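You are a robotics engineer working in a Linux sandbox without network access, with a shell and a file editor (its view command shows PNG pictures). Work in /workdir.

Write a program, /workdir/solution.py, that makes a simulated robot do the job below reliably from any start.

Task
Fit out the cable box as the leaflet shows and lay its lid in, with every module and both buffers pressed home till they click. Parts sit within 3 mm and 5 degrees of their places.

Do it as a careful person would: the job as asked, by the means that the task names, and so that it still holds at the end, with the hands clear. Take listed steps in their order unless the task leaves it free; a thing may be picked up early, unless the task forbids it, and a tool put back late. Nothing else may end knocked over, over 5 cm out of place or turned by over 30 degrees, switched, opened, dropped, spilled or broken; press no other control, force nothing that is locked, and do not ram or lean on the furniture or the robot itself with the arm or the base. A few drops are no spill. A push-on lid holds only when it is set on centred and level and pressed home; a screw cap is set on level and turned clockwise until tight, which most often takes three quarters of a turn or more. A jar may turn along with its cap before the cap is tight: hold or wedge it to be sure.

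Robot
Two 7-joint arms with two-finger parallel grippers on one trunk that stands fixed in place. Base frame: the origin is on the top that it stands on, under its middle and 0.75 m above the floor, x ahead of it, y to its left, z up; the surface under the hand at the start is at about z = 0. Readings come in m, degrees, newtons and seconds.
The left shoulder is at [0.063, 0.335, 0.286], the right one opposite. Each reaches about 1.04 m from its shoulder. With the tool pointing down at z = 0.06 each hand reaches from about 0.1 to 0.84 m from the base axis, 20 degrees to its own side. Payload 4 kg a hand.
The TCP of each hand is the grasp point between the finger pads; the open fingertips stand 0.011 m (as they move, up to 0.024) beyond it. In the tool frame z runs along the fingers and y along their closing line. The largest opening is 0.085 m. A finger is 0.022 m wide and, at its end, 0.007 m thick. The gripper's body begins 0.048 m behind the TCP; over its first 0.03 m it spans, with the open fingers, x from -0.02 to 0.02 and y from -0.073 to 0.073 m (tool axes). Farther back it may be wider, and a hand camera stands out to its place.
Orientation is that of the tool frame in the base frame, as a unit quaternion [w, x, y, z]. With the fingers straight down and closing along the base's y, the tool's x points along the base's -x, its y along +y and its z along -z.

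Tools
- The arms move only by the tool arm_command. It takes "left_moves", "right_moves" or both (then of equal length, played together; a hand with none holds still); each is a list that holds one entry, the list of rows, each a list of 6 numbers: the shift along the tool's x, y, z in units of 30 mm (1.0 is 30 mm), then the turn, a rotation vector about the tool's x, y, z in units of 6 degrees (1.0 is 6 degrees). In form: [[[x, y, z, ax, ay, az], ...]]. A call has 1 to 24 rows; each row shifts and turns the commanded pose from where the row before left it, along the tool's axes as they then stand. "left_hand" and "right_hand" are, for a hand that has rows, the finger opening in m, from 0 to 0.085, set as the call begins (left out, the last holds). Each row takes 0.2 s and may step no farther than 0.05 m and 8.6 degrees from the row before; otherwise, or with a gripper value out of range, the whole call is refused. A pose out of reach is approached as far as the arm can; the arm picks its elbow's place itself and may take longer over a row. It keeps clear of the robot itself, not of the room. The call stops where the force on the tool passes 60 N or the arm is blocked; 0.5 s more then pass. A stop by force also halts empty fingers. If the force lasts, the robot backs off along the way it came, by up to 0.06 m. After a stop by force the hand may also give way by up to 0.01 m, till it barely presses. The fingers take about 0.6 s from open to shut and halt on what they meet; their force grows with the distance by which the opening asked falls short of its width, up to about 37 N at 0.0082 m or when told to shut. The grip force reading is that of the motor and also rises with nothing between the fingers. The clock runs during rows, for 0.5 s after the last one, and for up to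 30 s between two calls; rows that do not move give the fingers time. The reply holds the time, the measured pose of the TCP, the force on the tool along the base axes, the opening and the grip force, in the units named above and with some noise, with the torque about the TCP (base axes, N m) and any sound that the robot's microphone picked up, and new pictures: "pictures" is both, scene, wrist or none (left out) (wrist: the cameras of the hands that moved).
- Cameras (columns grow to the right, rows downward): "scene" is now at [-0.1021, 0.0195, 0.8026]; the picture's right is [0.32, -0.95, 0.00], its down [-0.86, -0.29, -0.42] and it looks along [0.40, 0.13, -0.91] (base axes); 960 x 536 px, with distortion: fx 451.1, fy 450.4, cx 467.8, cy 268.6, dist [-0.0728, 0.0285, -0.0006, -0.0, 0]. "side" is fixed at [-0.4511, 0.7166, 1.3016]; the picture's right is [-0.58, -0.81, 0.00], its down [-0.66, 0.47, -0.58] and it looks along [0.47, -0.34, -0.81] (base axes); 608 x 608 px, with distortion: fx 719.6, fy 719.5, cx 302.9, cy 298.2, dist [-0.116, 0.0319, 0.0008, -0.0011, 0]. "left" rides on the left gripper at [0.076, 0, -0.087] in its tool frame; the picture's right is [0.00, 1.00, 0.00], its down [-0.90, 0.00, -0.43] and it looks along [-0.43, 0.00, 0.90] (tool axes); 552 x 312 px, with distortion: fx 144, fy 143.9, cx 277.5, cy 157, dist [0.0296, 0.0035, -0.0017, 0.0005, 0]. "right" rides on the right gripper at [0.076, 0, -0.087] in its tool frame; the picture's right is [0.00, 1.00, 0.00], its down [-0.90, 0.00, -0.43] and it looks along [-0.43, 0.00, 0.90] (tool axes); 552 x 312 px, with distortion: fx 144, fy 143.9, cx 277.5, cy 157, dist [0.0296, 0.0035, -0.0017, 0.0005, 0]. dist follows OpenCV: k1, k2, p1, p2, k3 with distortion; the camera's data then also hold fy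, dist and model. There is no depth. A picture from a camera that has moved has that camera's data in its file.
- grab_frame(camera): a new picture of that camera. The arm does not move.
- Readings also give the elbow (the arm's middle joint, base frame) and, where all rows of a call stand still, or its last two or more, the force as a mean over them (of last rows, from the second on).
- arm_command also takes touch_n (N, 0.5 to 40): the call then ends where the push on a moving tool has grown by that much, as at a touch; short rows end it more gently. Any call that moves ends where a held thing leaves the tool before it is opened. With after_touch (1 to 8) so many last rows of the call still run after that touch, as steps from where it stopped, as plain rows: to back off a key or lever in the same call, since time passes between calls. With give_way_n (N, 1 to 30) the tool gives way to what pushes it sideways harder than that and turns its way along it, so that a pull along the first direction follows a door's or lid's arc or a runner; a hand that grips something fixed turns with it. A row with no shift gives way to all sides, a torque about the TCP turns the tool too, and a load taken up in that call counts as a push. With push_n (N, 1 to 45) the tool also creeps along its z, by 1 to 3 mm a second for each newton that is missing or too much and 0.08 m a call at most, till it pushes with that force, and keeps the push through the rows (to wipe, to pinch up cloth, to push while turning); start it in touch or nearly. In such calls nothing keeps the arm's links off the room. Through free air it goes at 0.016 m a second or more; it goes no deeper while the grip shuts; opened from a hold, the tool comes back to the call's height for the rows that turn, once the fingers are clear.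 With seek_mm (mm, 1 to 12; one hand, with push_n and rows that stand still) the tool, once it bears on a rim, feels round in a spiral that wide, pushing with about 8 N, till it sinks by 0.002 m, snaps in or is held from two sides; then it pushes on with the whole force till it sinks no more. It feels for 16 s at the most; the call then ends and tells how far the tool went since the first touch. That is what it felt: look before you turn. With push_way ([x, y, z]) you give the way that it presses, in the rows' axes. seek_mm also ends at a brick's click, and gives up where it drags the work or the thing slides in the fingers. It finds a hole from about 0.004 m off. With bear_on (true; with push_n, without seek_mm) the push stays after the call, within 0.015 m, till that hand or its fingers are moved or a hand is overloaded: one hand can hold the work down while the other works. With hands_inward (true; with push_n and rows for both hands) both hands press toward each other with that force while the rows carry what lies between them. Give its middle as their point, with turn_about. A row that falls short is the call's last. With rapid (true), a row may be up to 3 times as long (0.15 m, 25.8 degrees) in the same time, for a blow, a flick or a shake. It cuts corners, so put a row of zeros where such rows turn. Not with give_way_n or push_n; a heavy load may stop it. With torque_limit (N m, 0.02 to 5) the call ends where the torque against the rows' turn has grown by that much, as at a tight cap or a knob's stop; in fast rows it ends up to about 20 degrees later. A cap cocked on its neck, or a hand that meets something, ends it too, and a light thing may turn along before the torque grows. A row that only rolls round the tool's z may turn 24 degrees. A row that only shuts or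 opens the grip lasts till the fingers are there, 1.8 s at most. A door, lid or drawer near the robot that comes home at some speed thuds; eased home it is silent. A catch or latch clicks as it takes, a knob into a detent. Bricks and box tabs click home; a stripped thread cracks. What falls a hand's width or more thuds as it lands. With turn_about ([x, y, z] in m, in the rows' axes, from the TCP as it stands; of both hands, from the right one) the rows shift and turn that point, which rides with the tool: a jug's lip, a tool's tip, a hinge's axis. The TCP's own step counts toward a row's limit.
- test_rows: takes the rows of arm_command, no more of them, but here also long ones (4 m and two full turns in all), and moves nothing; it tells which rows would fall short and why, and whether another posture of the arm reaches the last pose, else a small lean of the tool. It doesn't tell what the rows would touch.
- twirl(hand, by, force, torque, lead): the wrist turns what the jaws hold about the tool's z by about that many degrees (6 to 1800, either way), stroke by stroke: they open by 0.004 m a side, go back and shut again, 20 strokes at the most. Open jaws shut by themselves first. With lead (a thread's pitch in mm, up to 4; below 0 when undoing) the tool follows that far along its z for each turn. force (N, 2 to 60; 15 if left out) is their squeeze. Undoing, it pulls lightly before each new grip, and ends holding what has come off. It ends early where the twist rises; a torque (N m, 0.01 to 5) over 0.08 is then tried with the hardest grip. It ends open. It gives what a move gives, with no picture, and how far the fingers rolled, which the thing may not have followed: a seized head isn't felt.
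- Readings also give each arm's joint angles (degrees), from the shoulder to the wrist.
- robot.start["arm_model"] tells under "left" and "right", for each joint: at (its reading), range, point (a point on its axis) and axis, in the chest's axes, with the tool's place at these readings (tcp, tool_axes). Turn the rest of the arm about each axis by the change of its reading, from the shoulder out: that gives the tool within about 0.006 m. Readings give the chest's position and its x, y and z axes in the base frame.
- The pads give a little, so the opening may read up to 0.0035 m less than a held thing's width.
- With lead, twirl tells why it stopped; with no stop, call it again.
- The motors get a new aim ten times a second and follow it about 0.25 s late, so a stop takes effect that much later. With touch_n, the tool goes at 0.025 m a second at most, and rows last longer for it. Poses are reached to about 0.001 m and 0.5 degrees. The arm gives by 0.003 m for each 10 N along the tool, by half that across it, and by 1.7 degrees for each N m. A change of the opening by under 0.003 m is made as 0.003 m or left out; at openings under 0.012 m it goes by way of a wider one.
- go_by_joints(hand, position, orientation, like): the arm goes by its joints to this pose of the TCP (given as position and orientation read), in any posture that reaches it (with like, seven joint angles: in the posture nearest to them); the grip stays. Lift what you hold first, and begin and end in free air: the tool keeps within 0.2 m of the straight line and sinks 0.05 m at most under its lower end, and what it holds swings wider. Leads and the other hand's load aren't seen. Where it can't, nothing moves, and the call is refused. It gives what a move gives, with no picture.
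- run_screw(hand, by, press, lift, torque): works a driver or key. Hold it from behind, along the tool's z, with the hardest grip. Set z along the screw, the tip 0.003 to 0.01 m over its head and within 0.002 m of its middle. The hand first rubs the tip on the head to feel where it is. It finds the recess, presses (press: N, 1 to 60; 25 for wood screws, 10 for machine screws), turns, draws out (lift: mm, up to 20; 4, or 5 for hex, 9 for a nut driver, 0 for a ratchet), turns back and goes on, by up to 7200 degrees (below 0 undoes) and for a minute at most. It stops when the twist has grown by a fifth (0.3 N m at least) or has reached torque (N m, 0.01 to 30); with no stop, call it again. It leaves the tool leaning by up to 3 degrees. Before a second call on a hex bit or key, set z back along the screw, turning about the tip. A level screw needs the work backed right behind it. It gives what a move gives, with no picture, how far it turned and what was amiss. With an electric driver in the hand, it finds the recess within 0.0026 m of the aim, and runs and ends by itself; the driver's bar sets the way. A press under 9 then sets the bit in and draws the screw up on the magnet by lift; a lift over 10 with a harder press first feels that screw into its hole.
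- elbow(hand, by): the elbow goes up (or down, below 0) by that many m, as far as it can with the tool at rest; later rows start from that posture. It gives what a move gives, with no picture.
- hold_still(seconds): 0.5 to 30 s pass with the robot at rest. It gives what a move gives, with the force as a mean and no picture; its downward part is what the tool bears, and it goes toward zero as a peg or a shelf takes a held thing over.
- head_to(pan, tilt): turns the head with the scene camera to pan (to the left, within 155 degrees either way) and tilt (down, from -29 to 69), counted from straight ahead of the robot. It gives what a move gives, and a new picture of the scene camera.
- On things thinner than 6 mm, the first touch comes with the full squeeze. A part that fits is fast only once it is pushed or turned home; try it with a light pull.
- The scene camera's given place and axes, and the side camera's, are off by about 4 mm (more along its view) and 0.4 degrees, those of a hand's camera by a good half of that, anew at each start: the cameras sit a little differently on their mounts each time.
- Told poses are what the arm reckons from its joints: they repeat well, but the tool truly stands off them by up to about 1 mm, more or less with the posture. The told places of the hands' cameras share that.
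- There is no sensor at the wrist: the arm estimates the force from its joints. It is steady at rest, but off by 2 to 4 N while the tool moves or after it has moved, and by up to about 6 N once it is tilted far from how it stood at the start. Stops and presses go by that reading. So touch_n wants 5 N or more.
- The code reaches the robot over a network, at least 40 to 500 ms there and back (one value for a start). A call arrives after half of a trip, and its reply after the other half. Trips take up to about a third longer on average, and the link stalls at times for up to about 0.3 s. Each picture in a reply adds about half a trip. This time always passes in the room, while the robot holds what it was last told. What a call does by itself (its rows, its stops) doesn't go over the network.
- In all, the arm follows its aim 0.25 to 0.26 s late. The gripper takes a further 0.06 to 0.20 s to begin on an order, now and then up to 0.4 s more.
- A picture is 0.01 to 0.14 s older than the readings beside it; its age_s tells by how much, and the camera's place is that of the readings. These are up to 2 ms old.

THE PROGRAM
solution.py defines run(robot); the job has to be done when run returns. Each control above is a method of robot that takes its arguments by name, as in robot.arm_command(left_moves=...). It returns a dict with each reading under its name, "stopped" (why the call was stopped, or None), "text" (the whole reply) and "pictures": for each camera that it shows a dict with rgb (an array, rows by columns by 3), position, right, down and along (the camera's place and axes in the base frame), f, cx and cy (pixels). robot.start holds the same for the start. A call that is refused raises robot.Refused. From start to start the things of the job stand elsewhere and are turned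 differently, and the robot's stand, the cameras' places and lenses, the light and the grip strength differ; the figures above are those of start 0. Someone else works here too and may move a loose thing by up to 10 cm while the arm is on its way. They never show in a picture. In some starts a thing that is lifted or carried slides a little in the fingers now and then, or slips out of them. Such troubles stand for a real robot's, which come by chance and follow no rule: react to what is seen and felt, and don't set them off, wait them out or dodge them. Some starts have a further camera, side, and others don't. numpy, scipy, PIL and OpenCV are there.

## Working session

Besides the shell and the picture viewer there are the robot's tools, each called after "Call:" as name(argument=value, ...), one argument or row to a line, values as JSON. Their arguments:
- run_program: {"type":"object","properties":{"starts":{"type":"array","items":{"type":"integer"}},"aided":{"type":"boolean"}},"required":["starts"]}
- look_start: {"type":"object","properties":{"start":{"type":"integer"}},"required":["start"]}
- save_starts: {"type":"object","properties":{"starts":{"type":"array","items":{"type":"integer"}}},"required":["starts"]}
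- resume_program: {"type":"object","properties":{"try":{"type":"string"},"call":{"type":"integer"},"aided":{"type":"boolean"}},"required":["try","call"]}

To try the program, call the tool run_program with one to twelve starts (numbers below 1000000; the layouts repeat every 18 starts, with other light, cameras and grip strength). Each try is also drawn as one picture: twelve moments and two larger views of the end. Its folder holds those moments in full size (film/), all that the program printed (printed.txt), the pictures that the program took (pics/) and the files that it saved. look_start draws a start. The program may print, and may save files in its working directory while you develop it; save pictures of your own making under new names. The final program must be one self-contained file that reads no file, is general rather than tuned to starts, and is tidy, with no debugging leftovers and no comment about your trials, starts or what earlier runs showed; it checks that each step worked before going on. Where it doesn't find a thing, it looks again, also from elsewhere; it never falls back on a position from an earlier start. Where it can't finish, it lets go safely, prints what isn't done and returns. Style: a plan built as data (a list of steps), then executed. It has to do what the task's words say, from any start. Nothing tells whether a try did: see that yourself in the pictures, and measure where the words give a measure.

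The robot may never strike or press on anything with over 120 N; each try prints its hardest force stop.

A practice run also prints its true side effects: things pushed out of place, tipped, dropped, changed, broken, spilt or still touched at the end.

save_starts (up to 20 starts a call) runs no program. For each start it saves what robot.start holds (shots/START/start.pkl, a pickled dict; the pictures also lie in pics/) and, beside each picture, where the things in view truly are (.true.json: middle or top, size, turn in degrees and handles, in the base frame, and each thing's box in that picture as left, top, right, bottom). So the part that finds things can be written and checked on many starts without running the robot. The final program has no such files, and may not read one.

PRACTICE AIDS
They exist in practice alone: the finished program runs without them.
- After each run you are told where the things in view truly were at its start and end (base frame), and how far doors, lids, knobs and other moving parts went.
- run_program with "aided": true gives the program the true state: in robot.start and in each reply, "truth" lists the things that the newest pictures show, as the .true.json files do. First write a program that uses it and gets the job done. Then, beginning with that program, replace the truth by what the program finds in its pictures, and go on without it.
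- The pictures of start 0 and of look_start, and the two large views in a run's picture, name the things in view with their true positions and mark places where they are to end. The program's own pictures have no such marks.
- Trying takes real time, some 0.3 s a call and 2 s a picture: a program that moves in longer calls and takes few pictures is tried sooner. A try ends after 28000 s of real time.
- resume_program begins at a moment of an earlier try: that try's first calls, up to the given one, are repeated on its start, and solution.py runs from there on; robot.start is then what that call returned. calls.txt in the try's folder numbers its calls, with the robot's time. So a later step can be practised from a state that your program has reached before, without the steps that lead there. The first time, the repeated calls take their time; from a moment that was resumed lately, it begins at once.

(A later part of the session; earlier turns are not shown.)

```bash
cd /workdir && cat src/64_scout*
```

```text
# ---------------------------------------------------------------- keeping track of things

SURE, LIKELY = 0.46, 0.38
BORNE_OUT = 0.4


class Scout:
    """Finds the things and keeps their places up to date."""

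    def __init__(self, body):
        self.body, self.bench, self.views = body, body.bench, []

    def take_stock(self):
        body, bench = self.body, self.bench
        self.find_table()
        self.views = body.overview()
        self.views += survey(body, self.views)
        for thing in bench.things:
            if thing.kind is BOX:
                guesses = Evidence(body, self.views, thing).large(BOX, play((10, 10, 10), (0, 0, 10)))
                self.assume_box(max(guesses, key=self.assume_box))
            else:
                self.find(thing, self.views)
            if not thing.kind.colour:
                self.calibrate(3 * MM)

    def find_table(self):
        """Find the leaflet, which tells where the wall and the table's edges are, and park the arms."""
        body, bench = self.body, self.bench
        views = body.views(body.reading)
        bench.leaflet = find_leaflet(views)
        for arm, angle in itertools.product(body.arms, (90, -90, -90, 90)):
            if bench.leaflet is None:
                arm.glide(arm.tool @ turn(z=angle))
                views.append(arm.look())
                bench.leaflet = find_leaflet(views)
        if bench.leaflet is None:
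            raise Trouble("the leaflet is not to be seen")
        for arm in sorted(body.arms, key=lambda arm: abs(arm.tool[1, 3])):
            arm.park()

    def assume_box(self, guess):
        """Fit the cameras afresh to the box in a pose, and give how well they then bear that pose out."""
        self.bench.mounts.clear()
        self.note(self.bench.the(BOX), guess)
        return self.align(3 * MM)

    def align(self, lift):
        """Fit the cameras' mounts and all things together, and give how well the views bear them out."""
        bench, things = self.bench, self.bench.known()
        guesses = [Guess(thing.shape, thing.place, LEVEL, self.body.blinds([thing])) for thing in things]
        for view in self.views:
            if view.camera not in HANDS:
                bench.mounts[view.camera] = bench.mounts[view.camera] @ aimed(view, guesses)
        for thing, guess in zip(things, adjust(guesses, self.views, WIDE, bench.mounts, lift)):
            thing.place = guess.place
        return np.mean([guess.support for guess in guesses])

    def calibrate(self, lift=0.0):
        """Bring the cameras, the things and the leaflet into line; with lift also the table's height."""
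        bench = self.bench
        self.align(lift)
        bench.height = bench.the(BOX).place[2, 3]
        board = raised(bench.leaflet, bench.height - bench.leaflet[2, 3]) @ LEAFLET_BOARD
        sheet = fit(LEAFLET_SHEET, board, self.views, LEVEL, bench.solids(), (8, 8) + WIDE)
        if sheet.support > BORNE_OUT:
            bench.leaflet = sheet.place @ inverse(LEAFLET_BOARD)

    def find(self, thing, views, last=None):
        """Search views for a thing that lies on the table, or on whatever is under its last place. Tells whether it did."""
        bench, kind = self.bench, thing.kind
        evidence, guesses = Evidence(self.body, views, thing), []
        if not kind.colour:
            guesses.append(evidence.large(kind, LEVEL, thing.place[2, 3] - bench.height if thing.fitted else 0.0)[0])
            if self.note(thing, guesses[0], guesses[0].support > (0.35 if last is None else 0.7)):
                return True
        for spot in evidence.spots(kind)[:24] if kind.colour else ():
            guesses += evidence.resting(kind, spot)
            if kind is not BUFFER and guesses and guesses[-1].score > SURE + 0.04:
                return self.note(thing, guesses[-1])
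        if last is not None and not thing.fitted:
            guesses += evidence.fallen(kind, last)
        return any(self.examine(thing, rough.place, SURE) for rough in sorted(guesses, key=lambda guess: -guess.score)[:4])

    def locate(self, thing, doubted=False):
        """Look closely at a thing. Where it is not, search for it, nearby at first and then all over the table.
        If its place on the table is doubted, search all over at once."""
        body, bench, last = self.body, self.bench, thing.place
        doubted = doubted and not bench.aloft(thing.shape, last)
        if thing.found and not doubted and self.examine(thing, last, LIKELY):
            return
        below = np.append(thing.middle[:2], bench.height + 0.05)
        for around in (None if doubted else below, None, None):
            bench.lose(thing)
            views = close_views(body, below, 0.06, body.blinds(), 3) + survey(body, around=around) + body.overview()
            self.watch_box(views)
            if self.find(thing, views, last) and self.examine(thing, thing.place, LIKELY):
                return
        raise Trouble(f"the {thing.kind.name} is not to be found")

    def examine(self, thing, place, enough):
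        """Look closely at a place where a thing may be. Tells whether it is there or just beside."""
        bench, kind, shape, middle = self.bench, thing.kind, thing.shape, carry(place, thing.shape.middle)
        views = close_views(self.body, middle, shape.radius, self.body.blinds(bench.company(thing)))
        aloft = bench.aloft(shape, place) and not thing.fitted
        if aloft:
            self.watch_box(views)
        evidence = Evidence(self.body, views, thing)
        if not evidence.views:
            return False
        guesses = [evidence.hunt(kind, [place] * 24, freedom, evidence.views, 3 * MM) for freedom in (LEVEL, FREE)[:1 + aloft]]
        if aloft and (guesses[0].score < LIKELY or not thing.found):
            guesses += evidence.tumbled(kind, place, 6 * MM, evidence.views, 5)
        elif not aloft and kind.colour and (guesses[0].score < SURE + 0.1 or kind is BUFFER):
            guesses += evidence.resting(kind, middle)
            if kind is not BUFFER and best(guesses).score < SURE + 0.04:
                guesses.append(evidence.hunt(kind, [best(guesses).place] * 24, FREE, evidence.views, 3 * MM))
        guess = max(guesses, key=lambda guess: guess.score - 0.05 * (guess.play is FREE))
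        if kind.twin is not None:
            guess.place = max(guess.place, guess.place @ kind.twin, key=lambda place: evidence.marked(kind, place))
        return self.note(thing, guess, guess.score > enough)

    def watch_box(self, views):
        """Make sure by these views that the box has not moved, unless a lost frame or lid may be hiding it."""
        host, bare = self.bench.host, all(thing.found or thing.kind.colour for thing in self.bench.things)
        if host.found and not self.refit(host, views) and bare:
            self.bench.lose(host)
            raise Trouble("the box is not where it was")

    def refit(self, thing, views):
        """Note a level thing's place as these views show it. Gives False where they show that it is not there."""
        blinds = self.body.blinds([thing])
        evidence = Evidence(self.body, views, thing)
        if evidence.faint(thing.kind, thing.place):
            views = evidence.nearest(thing.middle, 2)
            if not views:
                return True
            guess = evidence.hunt(BUFFER, [thing.place] * 24, LEVEL, views, 1.5 * MM)
            if apart(guess.place, thing.place) < 4.5 * MM:
                guess.place = partway(thing.place, guess.place, 0.5)
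            return self.note(thing, guess, guess.score > LIKELY)
        guess = max((fit(thing.shape, thing.place, views, freedom, blinds, reaches)
                     for freedom, reaches in ((STEADY, FINE), (LEVEL, WIDE))),
                    key=lambda guess: guess.support + 0.03 * (guess.play is STEADY))
        return guess.shown < 15 or self.note(thing, guess, guess.support > BORNE_OUT)

    def study_hold(self, arm, views, swivel):
        """Note how the held thing sits in the fingers, which may have let it slide down and swivel by so much."""
        shape, blinds = arm.held.shape, self.body.blinds(self.bench.company(arm.held))
        hold, lean, along = inverse(arm.grasp.tool), 0.15 if arm.held.kind.colour else 2, 2 if arm.held.kind is LID else 0.3
        firm = fit(shape, arm.tool @ hold, views, play((along, 0.7, 0.2), (lean, lean, 0.5), arm.tool), blinds, WIDE[3:])
        sliding = play((0.2, 0.2, 4), (0, 0, 0)) + play((0, 0, 0), (lean, lean + swivel, 0.5), arm.tool)
        slid = max((fit(shape, raised(arm.tool @ turn(y=angle) @ hold, -drop * MM), views, sliding, blinds, WIDE[3:])
                    for drop in (3, 6, 9, 12) for angle in {-swivel, 0, swivel}), key=lambda guess: guess.support)
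        guess = slid if slid.support > firm.support + 0.08 else firm
        if self.note(arm.held, guess, guess.support > 0.3):
            arm.hold = inverse(arm.tool) @ guess.place

    def note(self, thing, guess, good=True):
        if good:
            self.bench.move(thing, guess.place)
        return good
```

```bash
cd /workdir && cat src/52_bench* src/55_arm*
```

```text
# ---------------------------------------------------------------- what is known of the table

TABLE_X, TABLE_Y = (-0.6, 0.6), (-0.7, 0.1)


@dataclass(eq=False)
class Thing:
    kind: Kind
    place: np.ndarray = field(default_factory=pose)
    found: bool = False
    fitted: bool = False

    @property
    def shape(self):
        return self.kind.shape

    @property
    def middle(self):
        return carry(self.place, self.shape.middle)


class Bench:
    """The table and the things on it. The table's extent is counted from the leaflet."""

    def __init__(self, kinds):
        self.things = [Thing(kind, fitted=kind is BOX) for kind in kinds]
        self.leaflet = None
        self.height = 0.0
        self.mounts = defaultdict(pose)

    @property
    def floor(self):
        """How low the arms may go: a thing that is not found may stand anywhere."""
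        return self.height + 2.5 * max((thing.shape.middle[2] for thing in self.things if not thing.found), default=0)

    @property
    def host(self):
        """The box or, once it is on, the frame."""
        return self.the(FRAME if self.the(FRAME).fitted else BOX)

    def the(self, kind):
        return next(thing for thing in self.things if thing.kind is kind)

    def loose(self, kind, place):
        """The part of a kind, not yet fitted, that lies nearest to a place."""
        return min((thing for thing in self.things if thing.kind is kind and not thing.fitted),
                   key=lambda thing: (not thing.found, apart(thing.place, place)))

    @contextmanager
    def supposing(self):
        """Let things be moved in thought alone."""
        states = [(thing.place, thing.found, thing.fitted) for thing in self.things]
        yield
        for thing, state in zip(self.things, states):
            thing.place, thing.found, thing.fitted = state

    def aloft(self, shape, place):
        """Whether a shape in this pose lies on something other than just the table."""
        flat = any(place[2, :3] @ (rest @ like)[2, :3] > 0.99 for rest in shape.rests for like in shape.likes)
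        return not flat or shape.solids.bottoms(place) > self.height + 2 * MM

    def known(self, but=()):
        return [thing for thing in self.things if thing.found and thing not in but]

    def company(self, thing):
        """A thing and all that moves with it."""
        return [other for other in self.things if other is thing or (other.fitted and thing.fitted)]

    def solids(self, but=()):
        return joined(thing.shape.solids.moved(thing.place) for thing in self.known(but))

    def furniture(self):
        """The leaflet, the wall, and the rest of the room past either end of the table."""
        return Solids() if self.leaflet is None else (LEAFLET_SOLIDS + WALL + FENCES).moved(self.leaflet)

    def peril(self, points):
        """How bad it would be to drop a thing from these points: from high up, or near the table's edge."""
        x, y, _ = np.moveaxis(within(self.leaflet, points), -1, 0)
        border = np.min([x - TABLE_X[0], TABLE_X[1] - x, y - TABLE_Y[0]], 0)
        return 8 * ramp(border, 0.12, 0) + 2 * ramp(points[..., 2] - self.height, 0.14, 0.35)

    def chart(self, cell, border=0.0):
        return Chart(self.leaflet, np.add(TABLE_X, (border, -border)), np.add(TABLE_Y, (border, -border)), cell)

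    def move(self, thing, place):
        change = place @ inverse(thing.place)
        for other in self.company(thing):
            other.place, other.found = place if other is thing else change @ other.place, True

    def lose(self, thing):
        for other in self.company(thing):
            other.found = False

    def level(self, height):
        """Note the table's height; all things go up or down with it."""
        for thing in self.known():
            thing.place = raised(thing.place, height - self.height)
        self.height = height
# ---------------------------------------------------------------- the robot

WIDE_OPEN = 0.085
STILL = [0.0] * 6
TOUCH, GENTLE, FIRM, HARDEST = 6, 12, (25, 40), 56


class Refusal(Trouble):
    """The robot has refused a call, and nothing has moved."""


class Body:
    """The link to the robot, its newest readings and its cameras."""

    def __init__(self, robot, bench):
        self.robot, self.bench, self.reading, self.clicks = robot, bench, robot.start, 0
        chest = pose(robot.start["chest position"], np.transpose(robot.start["chest axes"]))
        self.arms = [Arm(name, Chain(robot.start["arm_model"][name], chest), self) for name in HANDS]
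        self.fixed_cameras = [camera for camera in robot.start["pictures"] if camera not in HANDS]

    def call(self, control, **arguments):
        try:
            reply = getattr(self.robot, control)(**arguments)
        except self.robot.Refused as refusal:
            raise Refusal(f"the robot refused {control}: {refusal}") from None
        if "left_position" in reply:
            self.reading = reply
        sounds = " ".join(line for line in reply["text"].splitlines() if line.startswith("heard"))
        self.clicks += ("snap" in sounds or "click" in sounds) - ("pop" in sounds)
        return reply

    def stand(self):
        return MAST + joined(foot_solids(arm.chain) for arm in self.arms)

    def blinds(self, but=()):
        """What stands on the table and may hide things."""
        return self.stand() + LEAFLET_SOLIDS.moved(self.bench.leaflet) + self.bench.solids(but)

    def free_arms(self):
        """The arms that may move: while one holds a thing, only that one."""
        return [arm for arm in self.arms if not arm.other.held]

    def views(self, reply):
        robot = self.stand() + joined(arm.solids() for arm in self.arms)
        return [View(camera, picture, self.bench.mounts, robot) for camera, picture in reply["pictures"].items()]

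    def overview(self):
        """New views of the cameras that stand in the room."""
        return [view for camera in self.fixed_cameras for view in self.views(self.call("grab_frame", camera=camera))]


class Arm:
    """One arm with its gripper. While it works, the other stands upright and out of the way."""

    def __init__(self, name, chain, body):
        self.name, self.chain, self.body = name, chain, body
        self.held = self.hold = self.grasp = None
        self.failures = []

    def read(self, name):
        return np.array(self.body.reading[f"{self.name}_{name}"])

    @property
    def tool(self):
        return pose(self.read("position"), Rotation.from_quat(np.roll(self.read("orientation"), -1)).as_matrix())

    @property
    def opening(self):
        return float(np.clip(self.read("grip_width"), 0, WIDE_OPEN))

    @property
    def other(self):
        return next(arm for arm in self.body.arms if arm is not self)

    @property
    def parked(self):
        return self.tool[2, 3] > 1.1

    def solids(self):
        return link_solids(self.chain, self.read("joint angles")) + hand_solids(self.opening).moved(self.tool)

    def clearance(self, without=None, other=None):
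        """The room as this arm finds it without a thing, and with the other arm parked unless its solids are given."""
        bench, idle = self.body.bench, self.other
        other = other or link_solids(idle.chain, idle.read("joint angles") if idle.parked else idle.parking())
        moving = without or self.held
        room = (self.body.stand() + other + bench.furniture() + bench.solids(bench.company(moving) if moving else ()))
        load = self.held.shape.solids.moved(self.hold) if self.held else Solids()
        return Clearance(self.chain, room, bench.floor, hand_solids(self.opening) + load)

    def misgivings(self, tool):
        """A cost for each time that work has failed in about this pose."""
        return sum(1.5 for failure in self.failures if apart(failure, tool) < 0.02
                   and np.trace(failure[:3, :3].T @ tool[:3, :3]) > 2.85)

    def parking(self):
        """The nearest upright posture that is well clear of the wall."""
        now, bench = self.read("joint angles"), self.body.bench
        postures = np.array([folded(swing, fold, np.clip(now[6], -90, 90))
                             for fold in UPRIGHT_FOLDS for swing in range(-150, 151, 15)])
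        gaps = Clearance(self.chain, MAST + bench.furniture(), bench.floor, hand_solids(WIDE_OPEN)).of_arm(postures)
        return postures[np.argmin(np.abs(postures[:, 0] - now[0]) + 3 * postures[:, 1] - 30 * gaps / MM)]

    def command(self, control, **arguments):
        reply = self.body.call(control, **arguments)
        if self.held:
            self.body.bench.move(self.held, self.tool @ self.hold)
            narrowed = self.grasp.width - self.opening > min(6 * MM, 0.6 * self.grasp.squeeze)
            if narrowed or "left the tool" in (reply["stopped"] or ""):
                name, self.held.found, self.held = self.held.kind.name, False, None
                raise Trouble(f"the {name} slipped out of the fingers")
        return reply

    def rows(self, rows, opening=None, **options):
        if opening is not None:
            options[f"{self.name}_hand"] = float(np.clip(opening, 0, WIDE_OPEN))
        return self.command("arm_command", **{f"{self.name}_moves": [rows]}, **options)

    def rows_by(self, goals, step):
        """The rows that lead straight from pose to pose."""
        tools = [self.tool]
        for goal in goals:
            tools += between(tools[-1], goal, step, 6)
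        return [np.append(within(last, new[:3, 3]) / (30 * MM), twist(last, new) / 6).tolist()
                for last, new in zip(tools, tools[1:])]

    def reaches(self, goals):
        reply = self.body.call("test_rows", **{f"{self.name}_moves": [self.rows_by(goals, 20 * MM)[:24]]})
        return "fall short" not in reply["text"]

    def glide(self, goal, step=12 * MM, **options):
        """Move the tool straight to a pose, in rows of at most this step. Tells whether it was stopped."""
        rows = self.rows_by([goal], step)
        return any(self.rows(rows[first:first + 24], **options)["stopped"] for first in range(0, len(rows), 24))

    def feel(self, goal, step=1.5 * MM):
        """Glide towards a pose till the tool meets something. Tells whether it did, as two stops in one place show."""
        stop = None
        while self.glide(goal, step, touch_n=TOUCH):
            if stop is not None and apart(stop, self.tool) < 0.8 * MM:
                return True
            stop = self.tool
        return False

    def press(self, force):
        """Press straight down till the force is reached; the robot then eases off by itself."""
        self.glide(raised(self.tool, -force * 1.15 * MM), force * 0.05 * MM, touch_n=force)

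    def bear_down(self):
        """Press down till a click is heard or the force is as high as it may be, then ease off.
        The push grows by small steps and gives way sideways, which keeps the part from jamming."""
        def row(way):
            return np.append(way @ self.tool[:3, :3] / (30 * MM), STILL[3:]).tolist()

        clicks, slack, ways = self.body.clicks, self.read("ft_force"), []
        while self.body.clicks <= clicks and len(ways) < 25 and np.linalg.norm(self.read("ft_force")) < HARDEST:
            x, y, z = self.read("ft_force") - slack
            ways.append(np.array([x / 4, y / 4, min(z / 6 - 6, -1.6)]) * MM)
            if self.rows([row(ways[-1])])["stopped"]:
                return
        self.rows([row(-np.sum(ways, 0) / 5)] * 5)

    def seek(self):
        """Feel round for the opening that the held thing is to sink into."""
        self.rows([STILL] * 2, push_n=10, seek_mm=4, push_way=(-self.tool[2, :3]).tolist())

    def spread(self, opening):
        self.rows([STILL], opening)

    def ready_fingers(self, opening):
        """Set the empty fingers to an opening, away from everything if they might meet something here."""
        before, clearance = self.opening, self.clearance()
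        clearance.hand = joined(hand_solids(width) for width in np.linspace(before, opening, 7))
        if abs(opening - before) > MM and clearance.of_hand(self.tool) < MARGIN / 2:
            self.park()
        self.spread(opening)
        if self.opening > 1.1 * opening + 1.5 * MM:
            self.spread(before)
            raise Trouble(f"something is between the {self.name} fingers")

    def release(self, opening):
        self.held = None
        self.spread(opening)

    def look(self):
        return self.body.views(self.rows([STILL], pictures="wrist"))[0]

    def park(self):
        if not self.parked:
            self.follow(self.parking())

    def travel(self, posture):
        self.other.park()
        self.follow(posture)

    def follow(self, goal):
        """Go to a posture by a route that is clear of everything known."""
        care = {"peril": self.body.bench.peril, "strays": 2} if self.held else {}
        route = self.clearance(other=self.other.solids()).route(self.read("joint angles"), goal, **care)
        for start, end in zip(route, route[1:]):
            self.hop(start, end)

    def hop(self, start, end):
        """Move the joints evenly, in pieces that the robot accepts and along which the tool keeps near a line."""
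        tools = self.chain.forward(np.linspace(start, end, 9))[0]
        path, orientation = tools[:, :3, 3], np.roll(Rotation.from_matrix(tools[-1, :3, :3]).as_quat(), 1)
        sag = min(path[0, 2], path[-1, 2]) - path[:, 2].min()
        if np.linalg.norm(path - np.linspace(path[0], path[-1], 9), axis=1).max() < 0.16 and sag < 0.03:
            with suppress(Refusal):
                reply = self.command("go_by_joints", hand=self.name, position=path[-1].tolist(),
                                     orientation=orientation.tolist(), like=end.tolist())
                if reply["stopped"]:
                    raise Trouble(f"the {self.name} arm was stopped on its way: {reply['stopped']}")
                return
        if np.abs(end - start).max() > 8:
            self.hop(start, (start + end) / 2)
            self.hop((start + end) / 2, end)
        elif self.glide(tools[-1]):
            raise Trouble(f"the {self.name} arm was stopped on its way")
```

```bash
cd /workdir && cat dev/ev.sh dev/lg.sh; ls runs | tail -20; cat dev/harness.py
```

```text
#!/bin/bash
# ev.sh run from to [width]: events only
grep -n "^ note\|^PRINT\|^ move \|^ wayout\|^ hold\|^ misfit\|^ entered\|^STEP\|^ top\|^ boxshift\|heard" /workdir/runs/$1/log.txt | awk -F: -v a=$2 -v b=$3 '$1>=a && $1<=b' | sed -e "s/ q \[[^]]*\]//" -e "s/'//g" -e 's/shown \([0-9]*\) /n\1 /' -e 's/| yaw //g' -e 's/ tilt / /g' -e 's/ score 0.00//' -e 's/While trying to [^:]*://' -e 's/ stopped.*//' -e 's/ cpu.*}//' | cut -c1-${4:-130}
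#!/bin/bash
# lg.sh run from to  : compact log lines
sed -n "$2,$3p" /workdir/runs/$1/log.txt | sed -e "s/'//g" -e 's/ q \[[^]]*\]//' -e 's/stopped in row \([0-9]*\).*changed by.*/TOUCH r\1/' -e 's/\(left\|right\)_moves: /n/' -e 's/ cpu[0-9]*//' -e 's/, like: \[[^]]*\]//' -e 's/| yaw //g' -e 's/ tilt / /g' -e 's/^ *//' -e 's/ *$//' | grep -v "test_rows.*every row" | awk '/^view/{printf " v%s", $2; next} {printf "\n%s", $0}' | cut -c1-${4:-170}; echo
036_start80
036_start81
036_start82
036_start83
036_start84
036_start85
037_start86
037_start87
037_start88
037_start89
037_start90
037_start91
037_start92
037_start93
037_start94
037_start95
037_start96
037_start97
038_start89
039_start89
import pickle as _pickle, time as _time, os as _os
_LOG = open("log.txt", "w"); _T0 = _time.process_time(); _N = [0, 0, 0]; _W0 = _time.time()
class _Cap(BaseException): pass
import builtins as _b
def say(*a): _b.print(*a, file=_LOG, flush=True)
def P(T):
    if T is None: return "None"
    return "(%.1f %.1f %.1f | yaw %.1f tilt %.1f)" % (*T[:3, 3] * 1000, heading(T[:, 1]) - 90, np.degrees(np.arccos(np.clip(abs(T[2, 2]), -1, 1))))
_call = Body.call
def _logged(self, control, **kw):
    if _time.time() - _W0 > 2700 or _N[2] > 7: _b.print("DEV CAP"); raise _Cap()
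    hand = kw.get("hand") or ("left" if "left_moves" in kw else "right")
    short = {k: (len(v[0]) if k.endswith("moves") else np.round(v, 3 if k != "like" else 0).tolist() if not isinstance(v, str) else v) for k, v in kw.items() if k not in ("position", "orientation")}
    try: r = _call(self, control, **kw)
    except Trouble as e:
        say("   c", control, short, "REFUSED", e); raise
    _N[0] += 1
    if r.get("truth"): self.truth = r["truth"]
    extra = [l for l in r["text"].split("\n") if l.startswith("heard")]
    if "left_position" in r:
        a = self.arms[HANDS.index(hand)]
        say("   c%d t%.0f cpu%.0f" % (_N[0], r["t"], _time.process_time() - _T0), control[:3], short, P(a.tool), "q", a.read("joint angles").round().astype(int).tolist(), "F", r[hand + "_ft_force"], "w%.1f" % (r[hand + "_grip_width"] * 1000), extra or "", (r["stopped"] or "")[:150], [l for l in r["text"].split("\n") if "sank" in l or "felt" in l or "spiral" in l] if "seek_mm" in kw else "")
    else: say("   c%d" % _N[0], control, short, r["text"][:200] if control == "test_rows" else "")
    return r
Body.call = _logged
_views = Body.views
def _kept(self, reply):
    vs = _views(self, reply)
    for v in vs:
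        v.number = _N[1]; _N[1] += 1
        meta = dict(tools={a.name: a.tool for a in self.arms}, openings={a.name: a.opening for a in self.arms}, call=_N[0], height=self.bench.height, leaflet=self.bench.leaflet,
                    things=[(t.kind.name, t.place if t.found else None, t.fitted) for t in self.bench.things], truth=reply.get("truth"), holds={a.name: (a.held.kind.name, a.hold) for a in self.arms if a.held})
        with open("views.pkl", "ab") as f: _pickle.dump(({**{k: x for k, x in v.__dict__.items()}, "mounts": dict(v.mounts), "robot": v.robot.parts}, meta), f)
        say("   view", v.number, v.camera)
    return vs
Body.views = _kept
_note = Scout.note
def _noted(self, thing, guess, good=True):
    say(" note", thing.kind.name, P(guess.place), "sup %.2f shown %.0f score %.2f" % (guess.support, guess.shown, guess.score), "ok" if good else "REJECTED")
    return _note(self, thing, guess, good)
Scout.note = _noted
_cal = Scout.calibrate
def _calibrated(self, lift=0.0):
    _cal(self, lift); say(" cal h %.1f" % (self.bench.height * 1000), {c: np.r_[m[:3, 3] * 1000, twist(pose(), m)].round(2).tolist() for c, m in self.bench.mounts.items() if c in HANDS})
Scout.calibrate = _calibrated
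cv2.setNumThreads(1)
_next = next_move
def next_move(body, thing, seat, entry):
    t = _time.process_time(); take, give, place = _next(body, thing, seat, entry)
    if take is None:
        say(" move", thing.kind.name, "NONE", "%.1fs" % (_time.process_time() - t)); return take, give, place
    say(" move", thing.kind.name, take.arm.name, "SEAT" if place is seat else "via " + P(place), "take %.1f %s op%.0f" % (take.cost, P(take.stroke[-1]), take.opening * 1e3), "give %.1f %s op%.0f" % (give.cost, P(give.stroke[-1]), give.opening * 1e3), "%.1fs" % (_time.process_time() - t))
    return take, give, place
_bshift = box_shift
def box_shift(body, steps, origin):
    t = _time.process_time(); take, place = _bshift(body, steps, origin)
    say(" boxshift", P(place), "%.1fs" % (_time.process_time() - t)); return take, place
_wout = way_out
def way_out(body, thing):
    t = _time.process_time(); take, place = _wout(body, thing)
    say(" wayout", P(thing.place), P(place), "%.1fs" % (_time.process_time() - t)); return take, place
_misfit = misfit
def misfit(part, seat):
    m = _misfit(part, seat)
    if m[0] < .03: say(" misfit", part.kind.name, "aside %.1f high %.1f askew %.1f" % (m[0] * 1e3, m[1] * 1e3, m[2]))
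    return m
_study = Scout.study_hold
def _studied(self, arm, views, sw):
    _study(self, arm, views, sw); n = inverse(arm.grasp.tool); m = arm.held.shape.middle
    say(" hold", ((carry(arm.hold, m) - carry(n, m)) * 1e3).round(1), (n[:3, :3] @ twist(n, arm.hold)).round(1))
Scout.study_hold = _studied
_enter = Fitter.enter
def _entered(self, arm, way, step, sw):
    r = _enter(self, arm, way, step, sw); say(" entered", r, (within(self.seat(step), arm.held.place[:3, 3]) * 1e3).round(1)); return r
Fitter.enter = _entered
_ptop = Fitter.press_top
def _topped(self, thing, place, hard=False):
    r = _ptop(self, thing, place, hard); say(" top", thing.kind.name, "%.1f" % (r * 1e3)); return r
Fitter.press_top = _topped
_prepare = Fitter.prepare
def _prepared(self):
    _prepare(self); b = self.bench
    _pickle.dump(([(x.kind.name, x.place if x.found else None) for x in b.things], dict(b.mounts), b.height, b.leaflet), open('stock.pkl', 'wb'))
Fitter.prepare = _prepared
_FULL = list(PLAN)
_carry = Fitter.carry_out
def _carried(self, step):
    b = self.bench; say("STEP", step.words, "call", _N[0])
    _pickle.dump(([(x.place, x.found, x.fitted) for x in b.things], dict(b.mounts), b.height, b.leaflet, _N[0]), open('state%d.pkl' % _FULL.index(step), 'wb'))
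    _carry(self, step)
Fitter.carry_out = _carried
import builtins as _b
def print(*a):
    say("PRINT", *a); _N[2] += a[0].startswith("While")
    if not a[0].startswith(("Done", "Not done")) or "the lid" in a[0]: _b.print(a[0].split(": ")[-1] if a[0].startswith("While") else a[0])
_run = run
def run(robot):
    try: _run(robot)
    except _Cap: pass
```

```bash
cd /workdir && grep -n "^STEP\|^PRINT" runs/037_start94/log.txt | cut -c1-200; echo; grep -n "^STEP\|^PRINT" runs/037_start95/log.txt | cut -c1-200
```

```text
108:STEP click the switch into bay 1 call 64
159:PRINT Done: click the switch into bay 1.
160:STEP click a socket into bay 2 call 96
208:PRINT Done: click a socket into bay 2.
209:STEP click a socket into bay 3 call 125
258:PRINT Done: click a socket into bay 3.
259:STEP click the charger into bay 4 call 155
313:PRINT Done: click the charger into bay 4.
314:STEP click the data module into bay 5 call 190
368:PRINT Done: click the data module into bay 5.
370:STEP slide a grommet into the left notch call 225
435:PRINT Done: slide a grommet into the left notch.
436:STEP slide a grommet into the right notch call 266
461:PRINT While trying to slide a grommet into the right notch: the grommet slipped out of the fingers.
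764:PRINT While trying to slide a grommet into the right notch: the grommet is not to be found.
1070:PRINT While trying to slide a grommet into the right notch: the grommet is not to be found.
1370:PRINT While trying to slide a grommet into the right notch: the grommet is not to be found.
1667:PRINT While trying to slide a grommet into the right notch: the grommet is not to be found.

114:STEP click the switch into bay 1 call 70
164:PRINT Done: click the switch into bay 1.
165:STEP click a socket into bay 2 call 101
222:PRINT Done: click a socket into bay 2.
223:STEP click a socket into bay 3 call 139
251:PRINT While trying to click a socket into bay 3: the socket slipped out of the fingers.
383:PRINT Done: click a socket into bay 3.
384:STEP click the charger into bay 4 call 252
438:PRINT Done: click the charger into bay 4.
439:STEP click the data module into bay 5 call 287
490:PRINT Done: click the data module into bay 5.
491:STEP slide a grommet into the left notch call 319
515:PRINT While trying to slide a grommet into the left notch: the grommet slipped out of the fingers.
571:PRINT While trying to slide a grommet into the left notch: the grommet slipped out of the fingers.
668:PRINT While trying to slide a grommet into the left notch: the grommet slipped out of the fingers.
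840:PRINT Done: slide a grommet into the left notch.
841:STEP slide a grommet into the right notch call 571
902:PRINT Done: slide a grommet into the right notch.
903:STEP set the frame on the box call 608
928:PRINT While trying to set the frame on the box: the frame slipped out of the fingers.
1219:PRINT Done: set the frame on the box.
1220:STEP click a buffer into the left hole call 804
1282:PRINT While trying to click a buffer into the left hole: the buffer slipped out of the fingers.
```

```bash
cd /workdir && cat src/70_grasps*
```

```text
# ---------------------------------------------------------------- choosing grasps

LEAD = 60 * MM
MOUTH = 6 * MM
STEEPEST = 63


@dataclass(eq=False)
class Approach:
    """How an arm comes to a part at a place: from its hover along the lead to the mouth, and from there straight down."""
    arm: Arm
    grasp: Grasp
    like: np.ndarray
    stroke: np.ndarray
    opening: float
    posture: np.ndarray
    cost: float

    def poses(self, place):
        """The tool at the hover, at the mouth and on the part, for a part that lies about as planned."""
        tool = place @ self.like @ self.grasp.tool
        return [pose(stop[:3, 3] - self.stroke[-1, :3, 3]) @ tool for stop in self.stroke[::2]]


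def approaches(arms, thing, place, grasps, entry=0.0, laden=True, likes=None):
    """The best approach for each arm and grasp that can get at a thing in a place, and take it along if laden."""
    options = [(grasp, like, place @ like @ grasp.tool) for grasp in grasps for like in likes or thing.shape.likes]
    options = [option for option in options if -option[2][2, 2] > np.cos(np.radians(STEEPEST))]
    found = []
    for width in {grasp.width for grasp, _, _ in options}:
        shut = hand_solids(width)
        clear = [(grasp, like, tool) for grasp, like, tool in options
                 if grasp.width == width and shut.bottoms(tool) > arms[0].body.bench.height + 0.3 * MM]
        found += [approach for arm in arms if clear for approach in weighed(arm, thing, place, clear, entry, laden)]
    return {(approach.arm, approach.grasp): approach for approach in sorted(found, key=lambda approach: -approach.cost)}


def weighed(arm, thing, place, options, entry, laden):
    """The approaches that an arm can make for grasps of one width, with their costs."""
    picks, strokes = [], []
    for grasp, like, tool in options:
        mouth = raised(tool, entry + MOUTH)
        for way in [np.array([0, 0, 1])] + [-tool[:3, 2]] * bool(tool[2, 2] > -0.9):
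            picks.append((grasp, like))
            strokes.append([pose(way * LEAD) @ mouth, pose(way * LEAD / 2) @ mouth, mouth, raised(tool, entry / 2), tool])
    strokes, clearance = np.array(strokes), arm.clearance(without=thing)
    postures, costs = clearance.postures(strokes[:, ::2])
    costs += 4 * (1 + strokes[:, -1, 2, 2]) + [0.5 * grasp.cost + arm.misgivings(stroke[-1])
                                                for (grasp, _), stroke in zip(picks, strokes)]
    usable = np.flatnonzero(np.isfinite(costs))
    usable = usable[hand_solids(picks[0][0].width).gaps_to(clearance.room, strokes[usable, -1], 2 * MM) > 0]
    if laden:
        lifted = np.tile(place, (len(usable), 2, 1, 1))
        lifted[..., :3, 3] += strokes[usable, :2, :3, 3] - strokes[usable, -1:, :3, 3]
        tight = min(3 * MM, thing.shape.solids.gaps_to(clearance.room, place) - MM)
        usable = usable[(thing.shape.solids.gaps_to(clearance.room, lifted) > (2 * MM, tight)).all(1)]
    room = clearance.room + thing.shape.solids.moved(place)
    for rank, spare in enumerate(picks[0][0].spares):
        opening = picks[0][0].width + spare * MM
        gaps = hand_solids(opening).gaps_to(room, strokes[usable], 8 * MM).min(1)
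        for index, gap in zip(usable, gaps):
            if gap > 1.2 * MM:
                yield Approach(arm, *picks[index], strokes[index], opening, postures[index],
                               costs[index] + 0.1 * rank + 1.5 * ramp(gap, 7 * MM, MM) ** 2)
        usable = usable[(gaps < 5 * MM) & (gaps > -6 * MM)]


def free_spots(body, thing):
    """Points of the table with room round them; those that both arms reach well come first."""
    bench = body.bench
    points = bench.chart(0.02, 0.1).points(bench.height).reshape(-1, 3)
    room = body.blinds(bench.company(thing)).gaps(points + (0, 0, 15 * MM)) - thing.shape.radius
    strain = np.max([np.abs(np.linalg.norm((points - arm.chain.shoulder)[:, :2], axis=1) - 0.47) for arm in body.arms], 0)
    spots = []
    far = np.linalg.norm(points - bench.the(BOX).middle, axis=1)
    for index in np.argsort(np.maximum(strain, 0.19) - np.minimum(room, 0.08) + 0.15 * far):
        if room[index] > 25 * MM and all(np.linalg.norm(points[index] - spot) > 0.09 for spot in spots):
            spots.append(points[index])
    return spots


def stopovers(thing, spot):
    """Poses in which a part can be laid down at a spot, to be taken up again in another way.
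    A buffer that is tipped over is let go a little higher, since the fingers then reach below it."""
    rests = thing.shape.rests
    righted = abs(thing.place[2, 2] - rests[0][2, 2]) < 0.3
    spot = spot + (0, 0, 9 * MM * (thing.kind is BUFFER and not righted))
    return [pose(spot) @ turn(z=yaw) @ rest for rest in (rests[:1] if righted else rests[:-1])
            for yaw in range(0, 180 if rest[2, 2] > 0.9 and len(thing.shape.likes) > 1 else 360, 45)]


def best_pair(takes, gives):
    """The cheapest two approaches, one of each kind, that share arm and grasp, with their cost."""
    return min(((takes[key].cost + gives[key].cost + 2, takes[key], gives[key]) for key in takes if key in gives),
               key=lambda entry: entry[0], default=(np.inf, None, None))


def next_move(body, thing, seat, entry):
    """The first leg of the best way, if any, to bring a thing to its seat: how to take it, how to give it and where."""
    def ways(place, height=0.0):
        return approaches(body.arms, thing, place, thing.shape.grasps, height)

    places = [thing.place, seat]
    stands = [ways(thing.place, entry * (apart(thing.place, seat) < entry + MOUTH)), ways(seat, entry)]
    if not stands[1]:
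        raise Trouble(f"no hand can get at the seat of the {thing.kind.name}")
    for tried, spot in enumerate(free_spots(body, thing)[:14] + [None]):
        costs = np.array([[best_pair(takes, gives)[0] for gives in stands] for takes in stands])
        if thing.kind.colour and body.bench.aloft(thing.shape, thing.place):
            costs[0, 1] = costs[1, 0] = np.inf
        lengths, onward = dijkstra(costs, indices=1, return_predecessors=True)
        if spot is None or not stands[0] or lengths[0] < 5.5 + 1.5 * tried:
            break
        places += stopovers(thing, spot)
        stands += [ways(place) for place in places[len(stands):]]
    if np.isinf(lengths[0]):
        return None, None, None
    return *best_pair(stands[0], stands[onward[0]])[1:], places[onward[0]]


@cache
def tiptoes():
    """Poses of the shut hand, leaning this way and that, in which its lowest point is at the origin."""
    balls, tools = hand_solids(0).balls, []
    for aside, ahead, roll in itertools.product(range(-45, 46, 15), range(-45, 46, 15), range(0, 360, 90)):
        tool = turn(x=aside) @ turn(y=ahead) @ DOWN @ turn(z=roll)
        points = carry(tool, balls[:, :3]) - balls[:, 3:] * (0, 0, 1)
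        tools.append(pose(-points[points[:, 2] < points[:, 2].min() + 0.1 * MM].mean(0)) @ tool)
    return np.array([tool for tool in tools if np.linalg.norm(tool[:3, 3]) < 30 * MM])


def nudges(thing, way):
    """Poses of the shut hand, in a thing's frame, from which it can shove the thing along a way or drag it by its top."""
    points = carry(thing.place, thing.shape.corners) - thing.middle
    rear, low, high = (points @ way).min(), points[:, 2].min(), points[:, 2].max()
    spots = [(rear - behind * MM, aside * MM, low + 2 * MM) for behind in (5, 10, 17) for aside in (0, 5, -5)]
    if thing.kind is not BUFFER:
        spots.append((0, 0, high + 3 * MM))
    frame = inverse(thing.place) @ pose(thing.middle) @ turn(z=heading(way))
    return np.vstack([frame @ pose(spot) @ tiptoes() for spot in spots])


def way_out(body, thing):
    """How to come at a thing that no hand can take, and where to nudge it so that one can."""
    room = body.blinds([thing])
    tight = min(thing.shape.solids.gaps_to(room, thing.place), 4 * MM) - 2 * MM
    for far, way in itertools.product((20, 45, 90, 160), sorted(spokes(36), key=lambda way: -abs(way @ thing.place[:3, 2]))):
        places = np.array([pose(way * length * MM) @ thing.place for length in np.linspace(0, far, 2 + far // 15)])
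        if (thing.shape.solids.gaps_to(room, places).min() < tight or body.bench.peril(places[-1, :3, 3]) > 5
                or not approaches(body.arms, thing, places[-1], thing.shape.grasps)):
            continue
        tools = nudges(thing, way)
        grasps = [Grasp(tool, 0, 0, (0,)) for tool in tools[hand_solids(0).gaps_to(room, places[:, None] @ tools, 2 * MM).min(0) > MM]]
        cost, take, _ = best_pair(*(approaches(body.arms, thing, place, grasps, laden=False, likes=[pose()])
                                    for place in (thing.place, places[-1])))
        if np.isfinite(cost):
            return take, places[-1]
    raise Trouble(f"no hand can get at the {thing.kind.name}")


def awkward(body, steps, place, among):
    """Those among the steps whose seats no hand gets at well with the box in a place."""
    bench, found = body.bench, []
    with bench.supposing():
        bench.move(bench.the(BOX), place)
        for step in steps:
            part, seat = bench.loose(step.kind, place @ step.seat), place @ step.seat
            if step in among and all(way.cost > 3.2 for way in
                                     approaches(body.arms, part, seat, part.shape.grasps, step.entry).values()):
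                found.append(step)
            part.place, part.found, part.fitted = seat, True, True
    return found


def box_shift(body, steps, origin):
    """How to take the box and where near its origin to shift it, if the hands then get at the seats better."""
    bench, box = body.bench, body.bench.the(BOX)
    start, room = box.place, body.blinds(bench.company(box))

    def ways(place):
        return approaches(body.arms, box, place, box.shape.grasps, 30 * MM, laden=False)

    def round_about(place, among):
        return [step for spoke in spokes(4) for step in awkward(body, steps, place @ pose(spoke * 4 * MM), among)]

    worst = round_about(start, steps)
    places = np.array([origin @ pose(spoke * length) @ turn(z=yaw)
                       for yaw in (0, 12, -12, 24, -24) for length in (0.025, 0.04) for spoke in spokes(12)])
    clear = [bench.peril(carry(place, box.shape.corners)).max() < 8 and box.shape.solids.gaps_to(room, place) > 12 * MM
             and box.shape.solids.gaps_to(room, np.array(between(start, place, 10 * MM, 6))).min() > 2 * MM for place in places]
    fair = itertools.islice((place for place in places[clear] if worst and not awkward(body, steps, place, worst)), 8)
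    for count, place in sorted(((len(round_about(place, worst)), place) for place in fair), key=lambda entry: entry[0]):
        cost, take, _ = best_pair(ways(start), ways(place))
        if count < len(worst) and np.isfinite(cost) and not awkward(body, steps, place, steps):
            return take, place
    return None, None
```

```bash
cd /workdir && dev/lg.sh 037_start94 436 470 190; echo ------; dev/lg.sh 037_start95 491 516 190
```

```text
STEP slide a grommet into the right notch call 266
c267 t646 go_ {hand: right} (-90.7 -187.6 226.4 -77.4 0.2) F [1.1, 3.4, 1.9] w23.6
c268 t649 go_ {hand: right} (-220.8 -63.7 61.5 -30.1 0.3) F [-1.5, 4.1, 2.7] w23.6
c269 t650 arm {n1, pictures: wrist} (-220.7 -63.7 61.8 -30.1 0.3) F [-1.6, 4.1, 2.5] w23.6 v60
c270 t654 go_ {hand: right} (-248.0 -36.0 68.7 90.0 20.2) F [-0.6, 2.1, 1.6] w23.6
c271 t655 arm {n1, pictures: wrist} (-248.0 -35.9 68.8 89.8 20.2) F [-0.6, 2.1, 1.6] w23.6 v61
note grommet (-248.7 -48.2 -8.7 -269.5 0.0) sup 0.66 shown 115 score 0.54 ok
move grommet right SEAT take 0.3 (-253.2 -48.2 29.8 0.5 15.0) op32 give 1.2 (108.6 -508.6 57.8 -224.5 15.0) op24 0.5s
c272 t657 arm {n1, right_hand: 0.032} (-247.9 -35.9 68.7 89.8 20.2) F [-0.6, 2.1, 1.5] w32.4
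c273 t660 go_ {hand: right} (-253.2 -48.4 95.9 0.3 15.1) F [0.5, 1.4, 0.4] w32.4
c275 t661 arm {n1, pictures: wrist} (-253.1 -48.2 96.1 0.3 14.9) F [0.5, 1.4, 0.4] w32.4 v62
note grommet (-248.4 -48.1 -8.7 -269.9 0.0) sup 0.86 shown 40 score 0.00 ok
c276 t662 arm {n1} (-253.1 -48.2 96.1 0.3 14.9) F [0.6, 1.4, 0.4] w32.4
c277 t665 arm {n13, touch_n: 6} (-252.3 -48.1 35.0 -0.1 15.1) F [0.0, 2.8, 1.1] w32.4
c278 t666 arm {n2, touch_n: 6} (-253.5 -48.1 29.8 -0.1 15.1) F [0.2, 1.9, 1.6] w32.4
c279 t668 arm {n1, right_hand: 0.0} (-253.6 -48.1 29.8 0.5 15.1) F [0.9, 2.1, 3.6] w11.5
c280 t669 arm {n2, touch_n: 12} (-252.4 -48.1 35.9 -0.1 15.1) F [-1.5, 2.8, 1.6] w11.5
c281 t670 arm {n3, touch_n: 12} (-253.1 -48.2 47.8 -0.1 15.1) F [-0.7, 1.5, 0.9] w11.5
c282 t672 arm {n5} (-252.6 -48.1 96.4 0.3 14.9) F [-0.4, 0.2, 0.1] w11.5
c283 t674 go_ {hand: right} (-162.5 124.7 170.8 16.0 37.9) F [1.2, 3.5, 0.0] w9.6
c284 t675 go_ {hand: right} (-162.7 124.3 170.9 15.8 37.7) F [1.1, 3.5, 0.1] w0.0 [heard: thud] stopped (right hand): the held thing left the tool; the commanded pose is now the measured one
PRINT While trying to slide a grommet into the right notch: the grommet slipped out of the fingers.
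c285 t681 go_ {hand: right} (-107.7 -172.8 129.8 61.3 0.2) F [1.0, -1.3, 2.4] w0.0 [heard: thud, thud]
c286 t684 go_ {hand: right} (16.9 -104.1 129.2 25.2 0.2) F [-1.1, -0.3, 0.9] w0.0
c287 t686 go_ {hand: right} (257.9 -28.7 125.4 -18.6 0.3) F [-1.7, 1.2, 3.4] w0.0
c288 t689 go_ {hand: right} (-100.5 131.6 101.2 0.0 20.0) F [1.1, 1.1, 1.5] w0.0
c289 t690 arm {n1, pictures: wrist} (-100.1 131.6 101.0 0.0 20.1) F [1.5, 0.8, 2.0] w0.0 v63
c290 t697 go_ {hand: right} (-77.0 67.9 95.8 -120.1 19.9) F [-1.2, 0.3, 0.7] w0.0
c291 t698 arm {n1, pictures: wrist} (-77.0 68.0 95.9 -120.0 19.9) F [-1.1, 0.4, 0.7] w0.0 v64

------

STEP slide a grommet into the left notch call 319
c320 t804 go_ {hand: left} (56.6 121.7 226.3 -264.2 0.2) F [-2.1, 0.9, 1.0] w56.8
c321 t806 go_ {hand: left} (-76.7 172.5 226.0 55.5 0.1) F [-1.2, -0.9, 1.5] w56.8
c322 t809 go_ {hand: left} (-107.3 165.5 70.8 59.9 19.8) F [-0.7, 1.2, 1.3] w56.8
c323 t810 arm {n1, pictures: wrist} (-107.3 165.5 71.0 59.9 19.8) F [-0.6, 1.2, 1.5] w56.8 v69
c324 t813 go_ {hand: left} (-102.5 150.5 70.6 -30.1 20.0) F [-2.1, 0.7, 0.5] w56.8
c325 t814 arm {n1, pictures: wrist} (-102.6 150.4 70.6 -29.9 19.8) F [-2.2, 0.7, 0.6] w56.8 v70
note grommet (-113.8 156.1 -7.0 59.0 0.0) sup 0.77 shown 116 score 0.63 ok
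move grommet left SEAT take 0.8 (-117.6 158.4 31.6 -31.0 15.0) op32 give 0.5 (186.9 -34.0 59.6 38.9 15.0) op24 0.6s
c326 t816 arm {n1, left_hand: 0.032} (-102.5 150.4 70.5 -29.9 19.8) F [-2.1, 0.7, 0.5] w31.6
c327 t818 go_ {hand: left} (-117.5 158.3 97.4 -31.0 15.1) F [-1.4, 0.8, 0.0] w31.6
c329 t819 arm {n1, pictures: wrist} (-117.4 158.5 97.1 -31.0 15.2) F [-1.4, 0.7, -0.1] w31.6 v71
note grommet (-113.3 155.9 -7.0 58.9 0.0) sup 0.90 shown 38 score 0.00 ok
c330 t820 arm {n1} (-117.1 158.4 97.7 -31.0 14.8) F [-2.2, 0.2, -0.3] w31.6
c331 t823 arm {n13, touch_n: 6} (-117.2 158.7 37.6 -31.1 14.9) F [-2.4, 1.2, 1.7] w31.6
c332 t824 arm {n3, touch_n: 6} (-116.4 158.1 30.6 -31.0 15.4) F [-1.3, 0.0, 0.6] w31.6
c333 t826 arm {n1, left_hand: 0.0} (-116.5 158.1 30.7 -31.0 15.3) F [-1.5, -0.1, 0.9] w12.0
c334 t827 arm {n2, touch_n: 12} (-118.2 157.9 37.9 -31.1 14.9) F [-2.1, -0.6, 0.4] w12.0
c335 t828 arm {n3, touch_n: 12} (-116.4 158.6 49.9 -31.1 14.9) F [-1.9, 1.2, 2.2] w0.0
c336 t829 arm {n4} (-116.6 158.6 52.6 -31.2 14.9) F [-0.8, 2.2, 0.9] w0.0  stopped in row 1 (left hand): the held thing left the tool; the commanded pose is now the measured one
PRINT While trying to slide a grommet into the left notch: the grommet slipped out of the fingers.
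c337 t832 go_ {hand: left} (-113.5 156.2 120.9 30.0 19.9) F [0.6, 0.4, 0.4] w0.0
```

```bash
cd /workdir && sed -n 1,230p src/25_shapes.py | grep -n -i -A22 "class Grasp\|def grasps_\|def pinches\|^def grommet\|^GROMMET" | cut -c1-170 | head -120
```

```text
53:class Grasp:
54-    """The tool's pose in a part's frame. A light grasp squeezes little and reaches as far down as the table allows."""
55-    tool: np.ndarray
56-    width: float
57-    cost: float
58-    spares: tuple
59-    light: bool = False
60-
61-    @property
62-    def squeeze(self):
63-        """By how much the opening asked falls short of the part's width."""
64-        return 3.2 * MM if self.light else self.width
65-
66-
67-def fingertip(opening):
68-    """How far the fingertips stand beyond the TCP."""
69-    return np.sqrt(0.05715 ** 2 - (opening / 2 - 0.0055) ** 2) - 0.033
70-
71-
72-@cache
73-def hand_solids(opening):
74-    """The gripper and its camera in the tool frame."""
75-    half, tip = opening / 2 / MM, fingertip(opening) / MM
--
85:def pinches(point, closing, width, holds, leans=range(-165, 181, 15), spares=(20, 12, 7), cost=0, light=False):
86-    """Grasps round a point. A hold tells how far the fingertips reach past it, and how far they lie beside it;
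87-    a spare by how much wider the fingers may open."""
88-    frame = pose(np.array(point) * MM) @ closing
89-    return [Grasp(frame @ turn(y=lean) @ DOWN @ turn(z=flip) @ shift(beside * MM, 0, past * MM - fingertip(width * MM)),
90-                  width * MM, rank, spares, light)
91-            for rank, (past, beside) in enumerate(holds, cost) for lean in leans for flip in (0, 180)]
92-
93-
94-def pokes(point, closing=ALONG_Y, width=0):
95-    """Poses of the fingertips just over a point on a part's top, from which to press on it."""
96-    return pinches(point, closing, width, [(-8, 0)], range(-30, 31, 15), (0,))
97-
98-
99-class Shape:
100-    """A rigid part. Its x runs along the box, its y to the box's back and its z up from its foot."""
101-
102-    def __init__(self, solids, edges, grasps=(), rests=(), symmetry=1, presses=()):
103-        self.solids, self.edges, self.presses = solids, np.array(edges, float), presses
104-        self.corners = solids.corners()
105-        self.middle = (self.corners.min(0) + self.corners.max(0)) / 2
106-        self.radius = np.linalg.norm(self.corners - self.middle, axis=1).max()
107-        self.likes = [turn(z=360 * index / symmetry) for index in range(symmetry)]
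--
174:def grommet_shape():
175-    """A grommet, which bows and springs away if it is pinched across its width by only one of its plates."""
176-    solids = block((1.75, 5.8), 18.9, (0, 30)).paired("x") + block(1.75, 14.6, (4, 30))
177-    grasps = (pinches((0, 0, 22), ALONG_X, 12, [(7, 0), (3, 0)])
178-              + pinches((0, 0, 8), ALONG_X, 12, [(7, 0)], range(135, 226, 15))
179-              + pinches((0, 13, 15), ALONG_X, 12, [(7, 0), (1, 0)], range(45, 136, 15), cost=2)
180-              + pinches((0, 0, 15), ALONG_Y, 38, [(4.5, 0)], spares=(9,), cost=4, light=True)
181-              + pinches((0, 0, 15), ALONG_Z, 29.7, [(4.5, 0), (1.5, 0), (-1, 0), (-4.5, 0)], spares=(9,), light=True))
182-    return Shape(solids, rims(solids), grasps, ANY_FACE, 2, pokes((0, 0, 30), ALONG_X))
183-
184-
185:def grommet_contrasts():
186-    """Pairs of a paler and a darker point: on the ring of each face, and across the groove in the foot."""
187-    rings = [[(x, 9.3 * y, 16.3 + 9.3 * z), (x, 9.3 * y, 13.3 + 9.3 * z)] for x in (-5.8, 5.8) for y, z, _ in spokes(24)]
188-    groove = [[(x, y, 0), (0, y, 0)] for x in (-3.8, 3.8) for y in range(-12, 13, 3)]
189-    return np.array(rings + groove) * MM
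190-
191-
192-BUFFER_DRUMS = ((2.75, (0, 6.3)), (6.4, (6.3, 18)))
193-
194-
195-def buffer_shape():
196-    grasps = (pinches((0, 0, 13.8), ALONG_Y, 12.5, [(2, 6)], [30])
197-              + pinches((0, 0, 12), ALONG_Y, 12.5, [(4.5, 0), (3, 6), (3, -6)], range(45, 181, 15))
198-              + pinches((0, 0, 9), ALONG_Z, 18, [(4.5, 0), (3, 7), (3, -7)], [90], cost=2))
199-    for skew, middle, width in ((22, 12, 16), (72, 9, 19.5)):
200-        for closing in (turn(x=skew), turn(x=-skew)):
201-            grasps += pinches((0, 0, middle), closing, width, [(4.5, 0), (3, 6), (3, -6)], range(45, 136, 15), cost=4)
202-    return Shape(joined(drum(*size) for size in BUFFER_DRUMS), sum((barrel(*size) for size in BUFFER_DRUMS), []),
203-                 grasps, [turn(y=90), OVERTURNED], 24, pokes((0, 0, 18)))
204-
205-
206-def holder_shape():
207-    solids = block(45, 18, (0, 12))
--
228:GROMMET = Kind("grommet", grommet_shape(), "black", grommet_contrasts(), raised(OVERTURNED, 30 * MM))
229-BUFFER = Kind("buffer", buffer_shape(), "pale")
230-HOLDER = Kind("buffer holder", holder_shape(), "wood")
```

```bash
cd /workdir && for r in runs/03[0-7]_*; do if [ -f $r/log.txt ]; then n=$(grep -c "^ move " $r/log.txt); s=$(grep "^PRINT.*slipped" $r/log.txt | sed 's/.*: the \([a-z]*\).*/\1/' | tr '\n' ' '); echo "$(basename $r) $n: $s"; fi; done
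```

```text
030_start58 12: grommet grommet grommet grommet 
031_start58 0: grommet grommet grommet 
032_start58 0: 
033_start58 0: grommet 
034_start72 14: 
034_start73 23: socket grommet grommet frame 
034_start74 15: 
034_start75 14: 
034_start76 14: 
034_start77 13: grommet 
034_start78 17: data grommet 
034_start79 14: 
035_start58 0: 
036_start80 6: 
036_start81 19: 
036_start82 19: 
036_start83 17: 
036_start84 17: 
036_start85 17: frame 
037_start86 13: 
037_start87 14: 
037_start88 11: 
037_start89 19: 
037_start90 14: 
037_start91 14: 
037_start92 9: 
037_start93 11: 
037_start94 7: grommet 
037_start95 19: socket grommet grommet grommet frame buffer 
037_start96 12: 
037_start97 14: 
```

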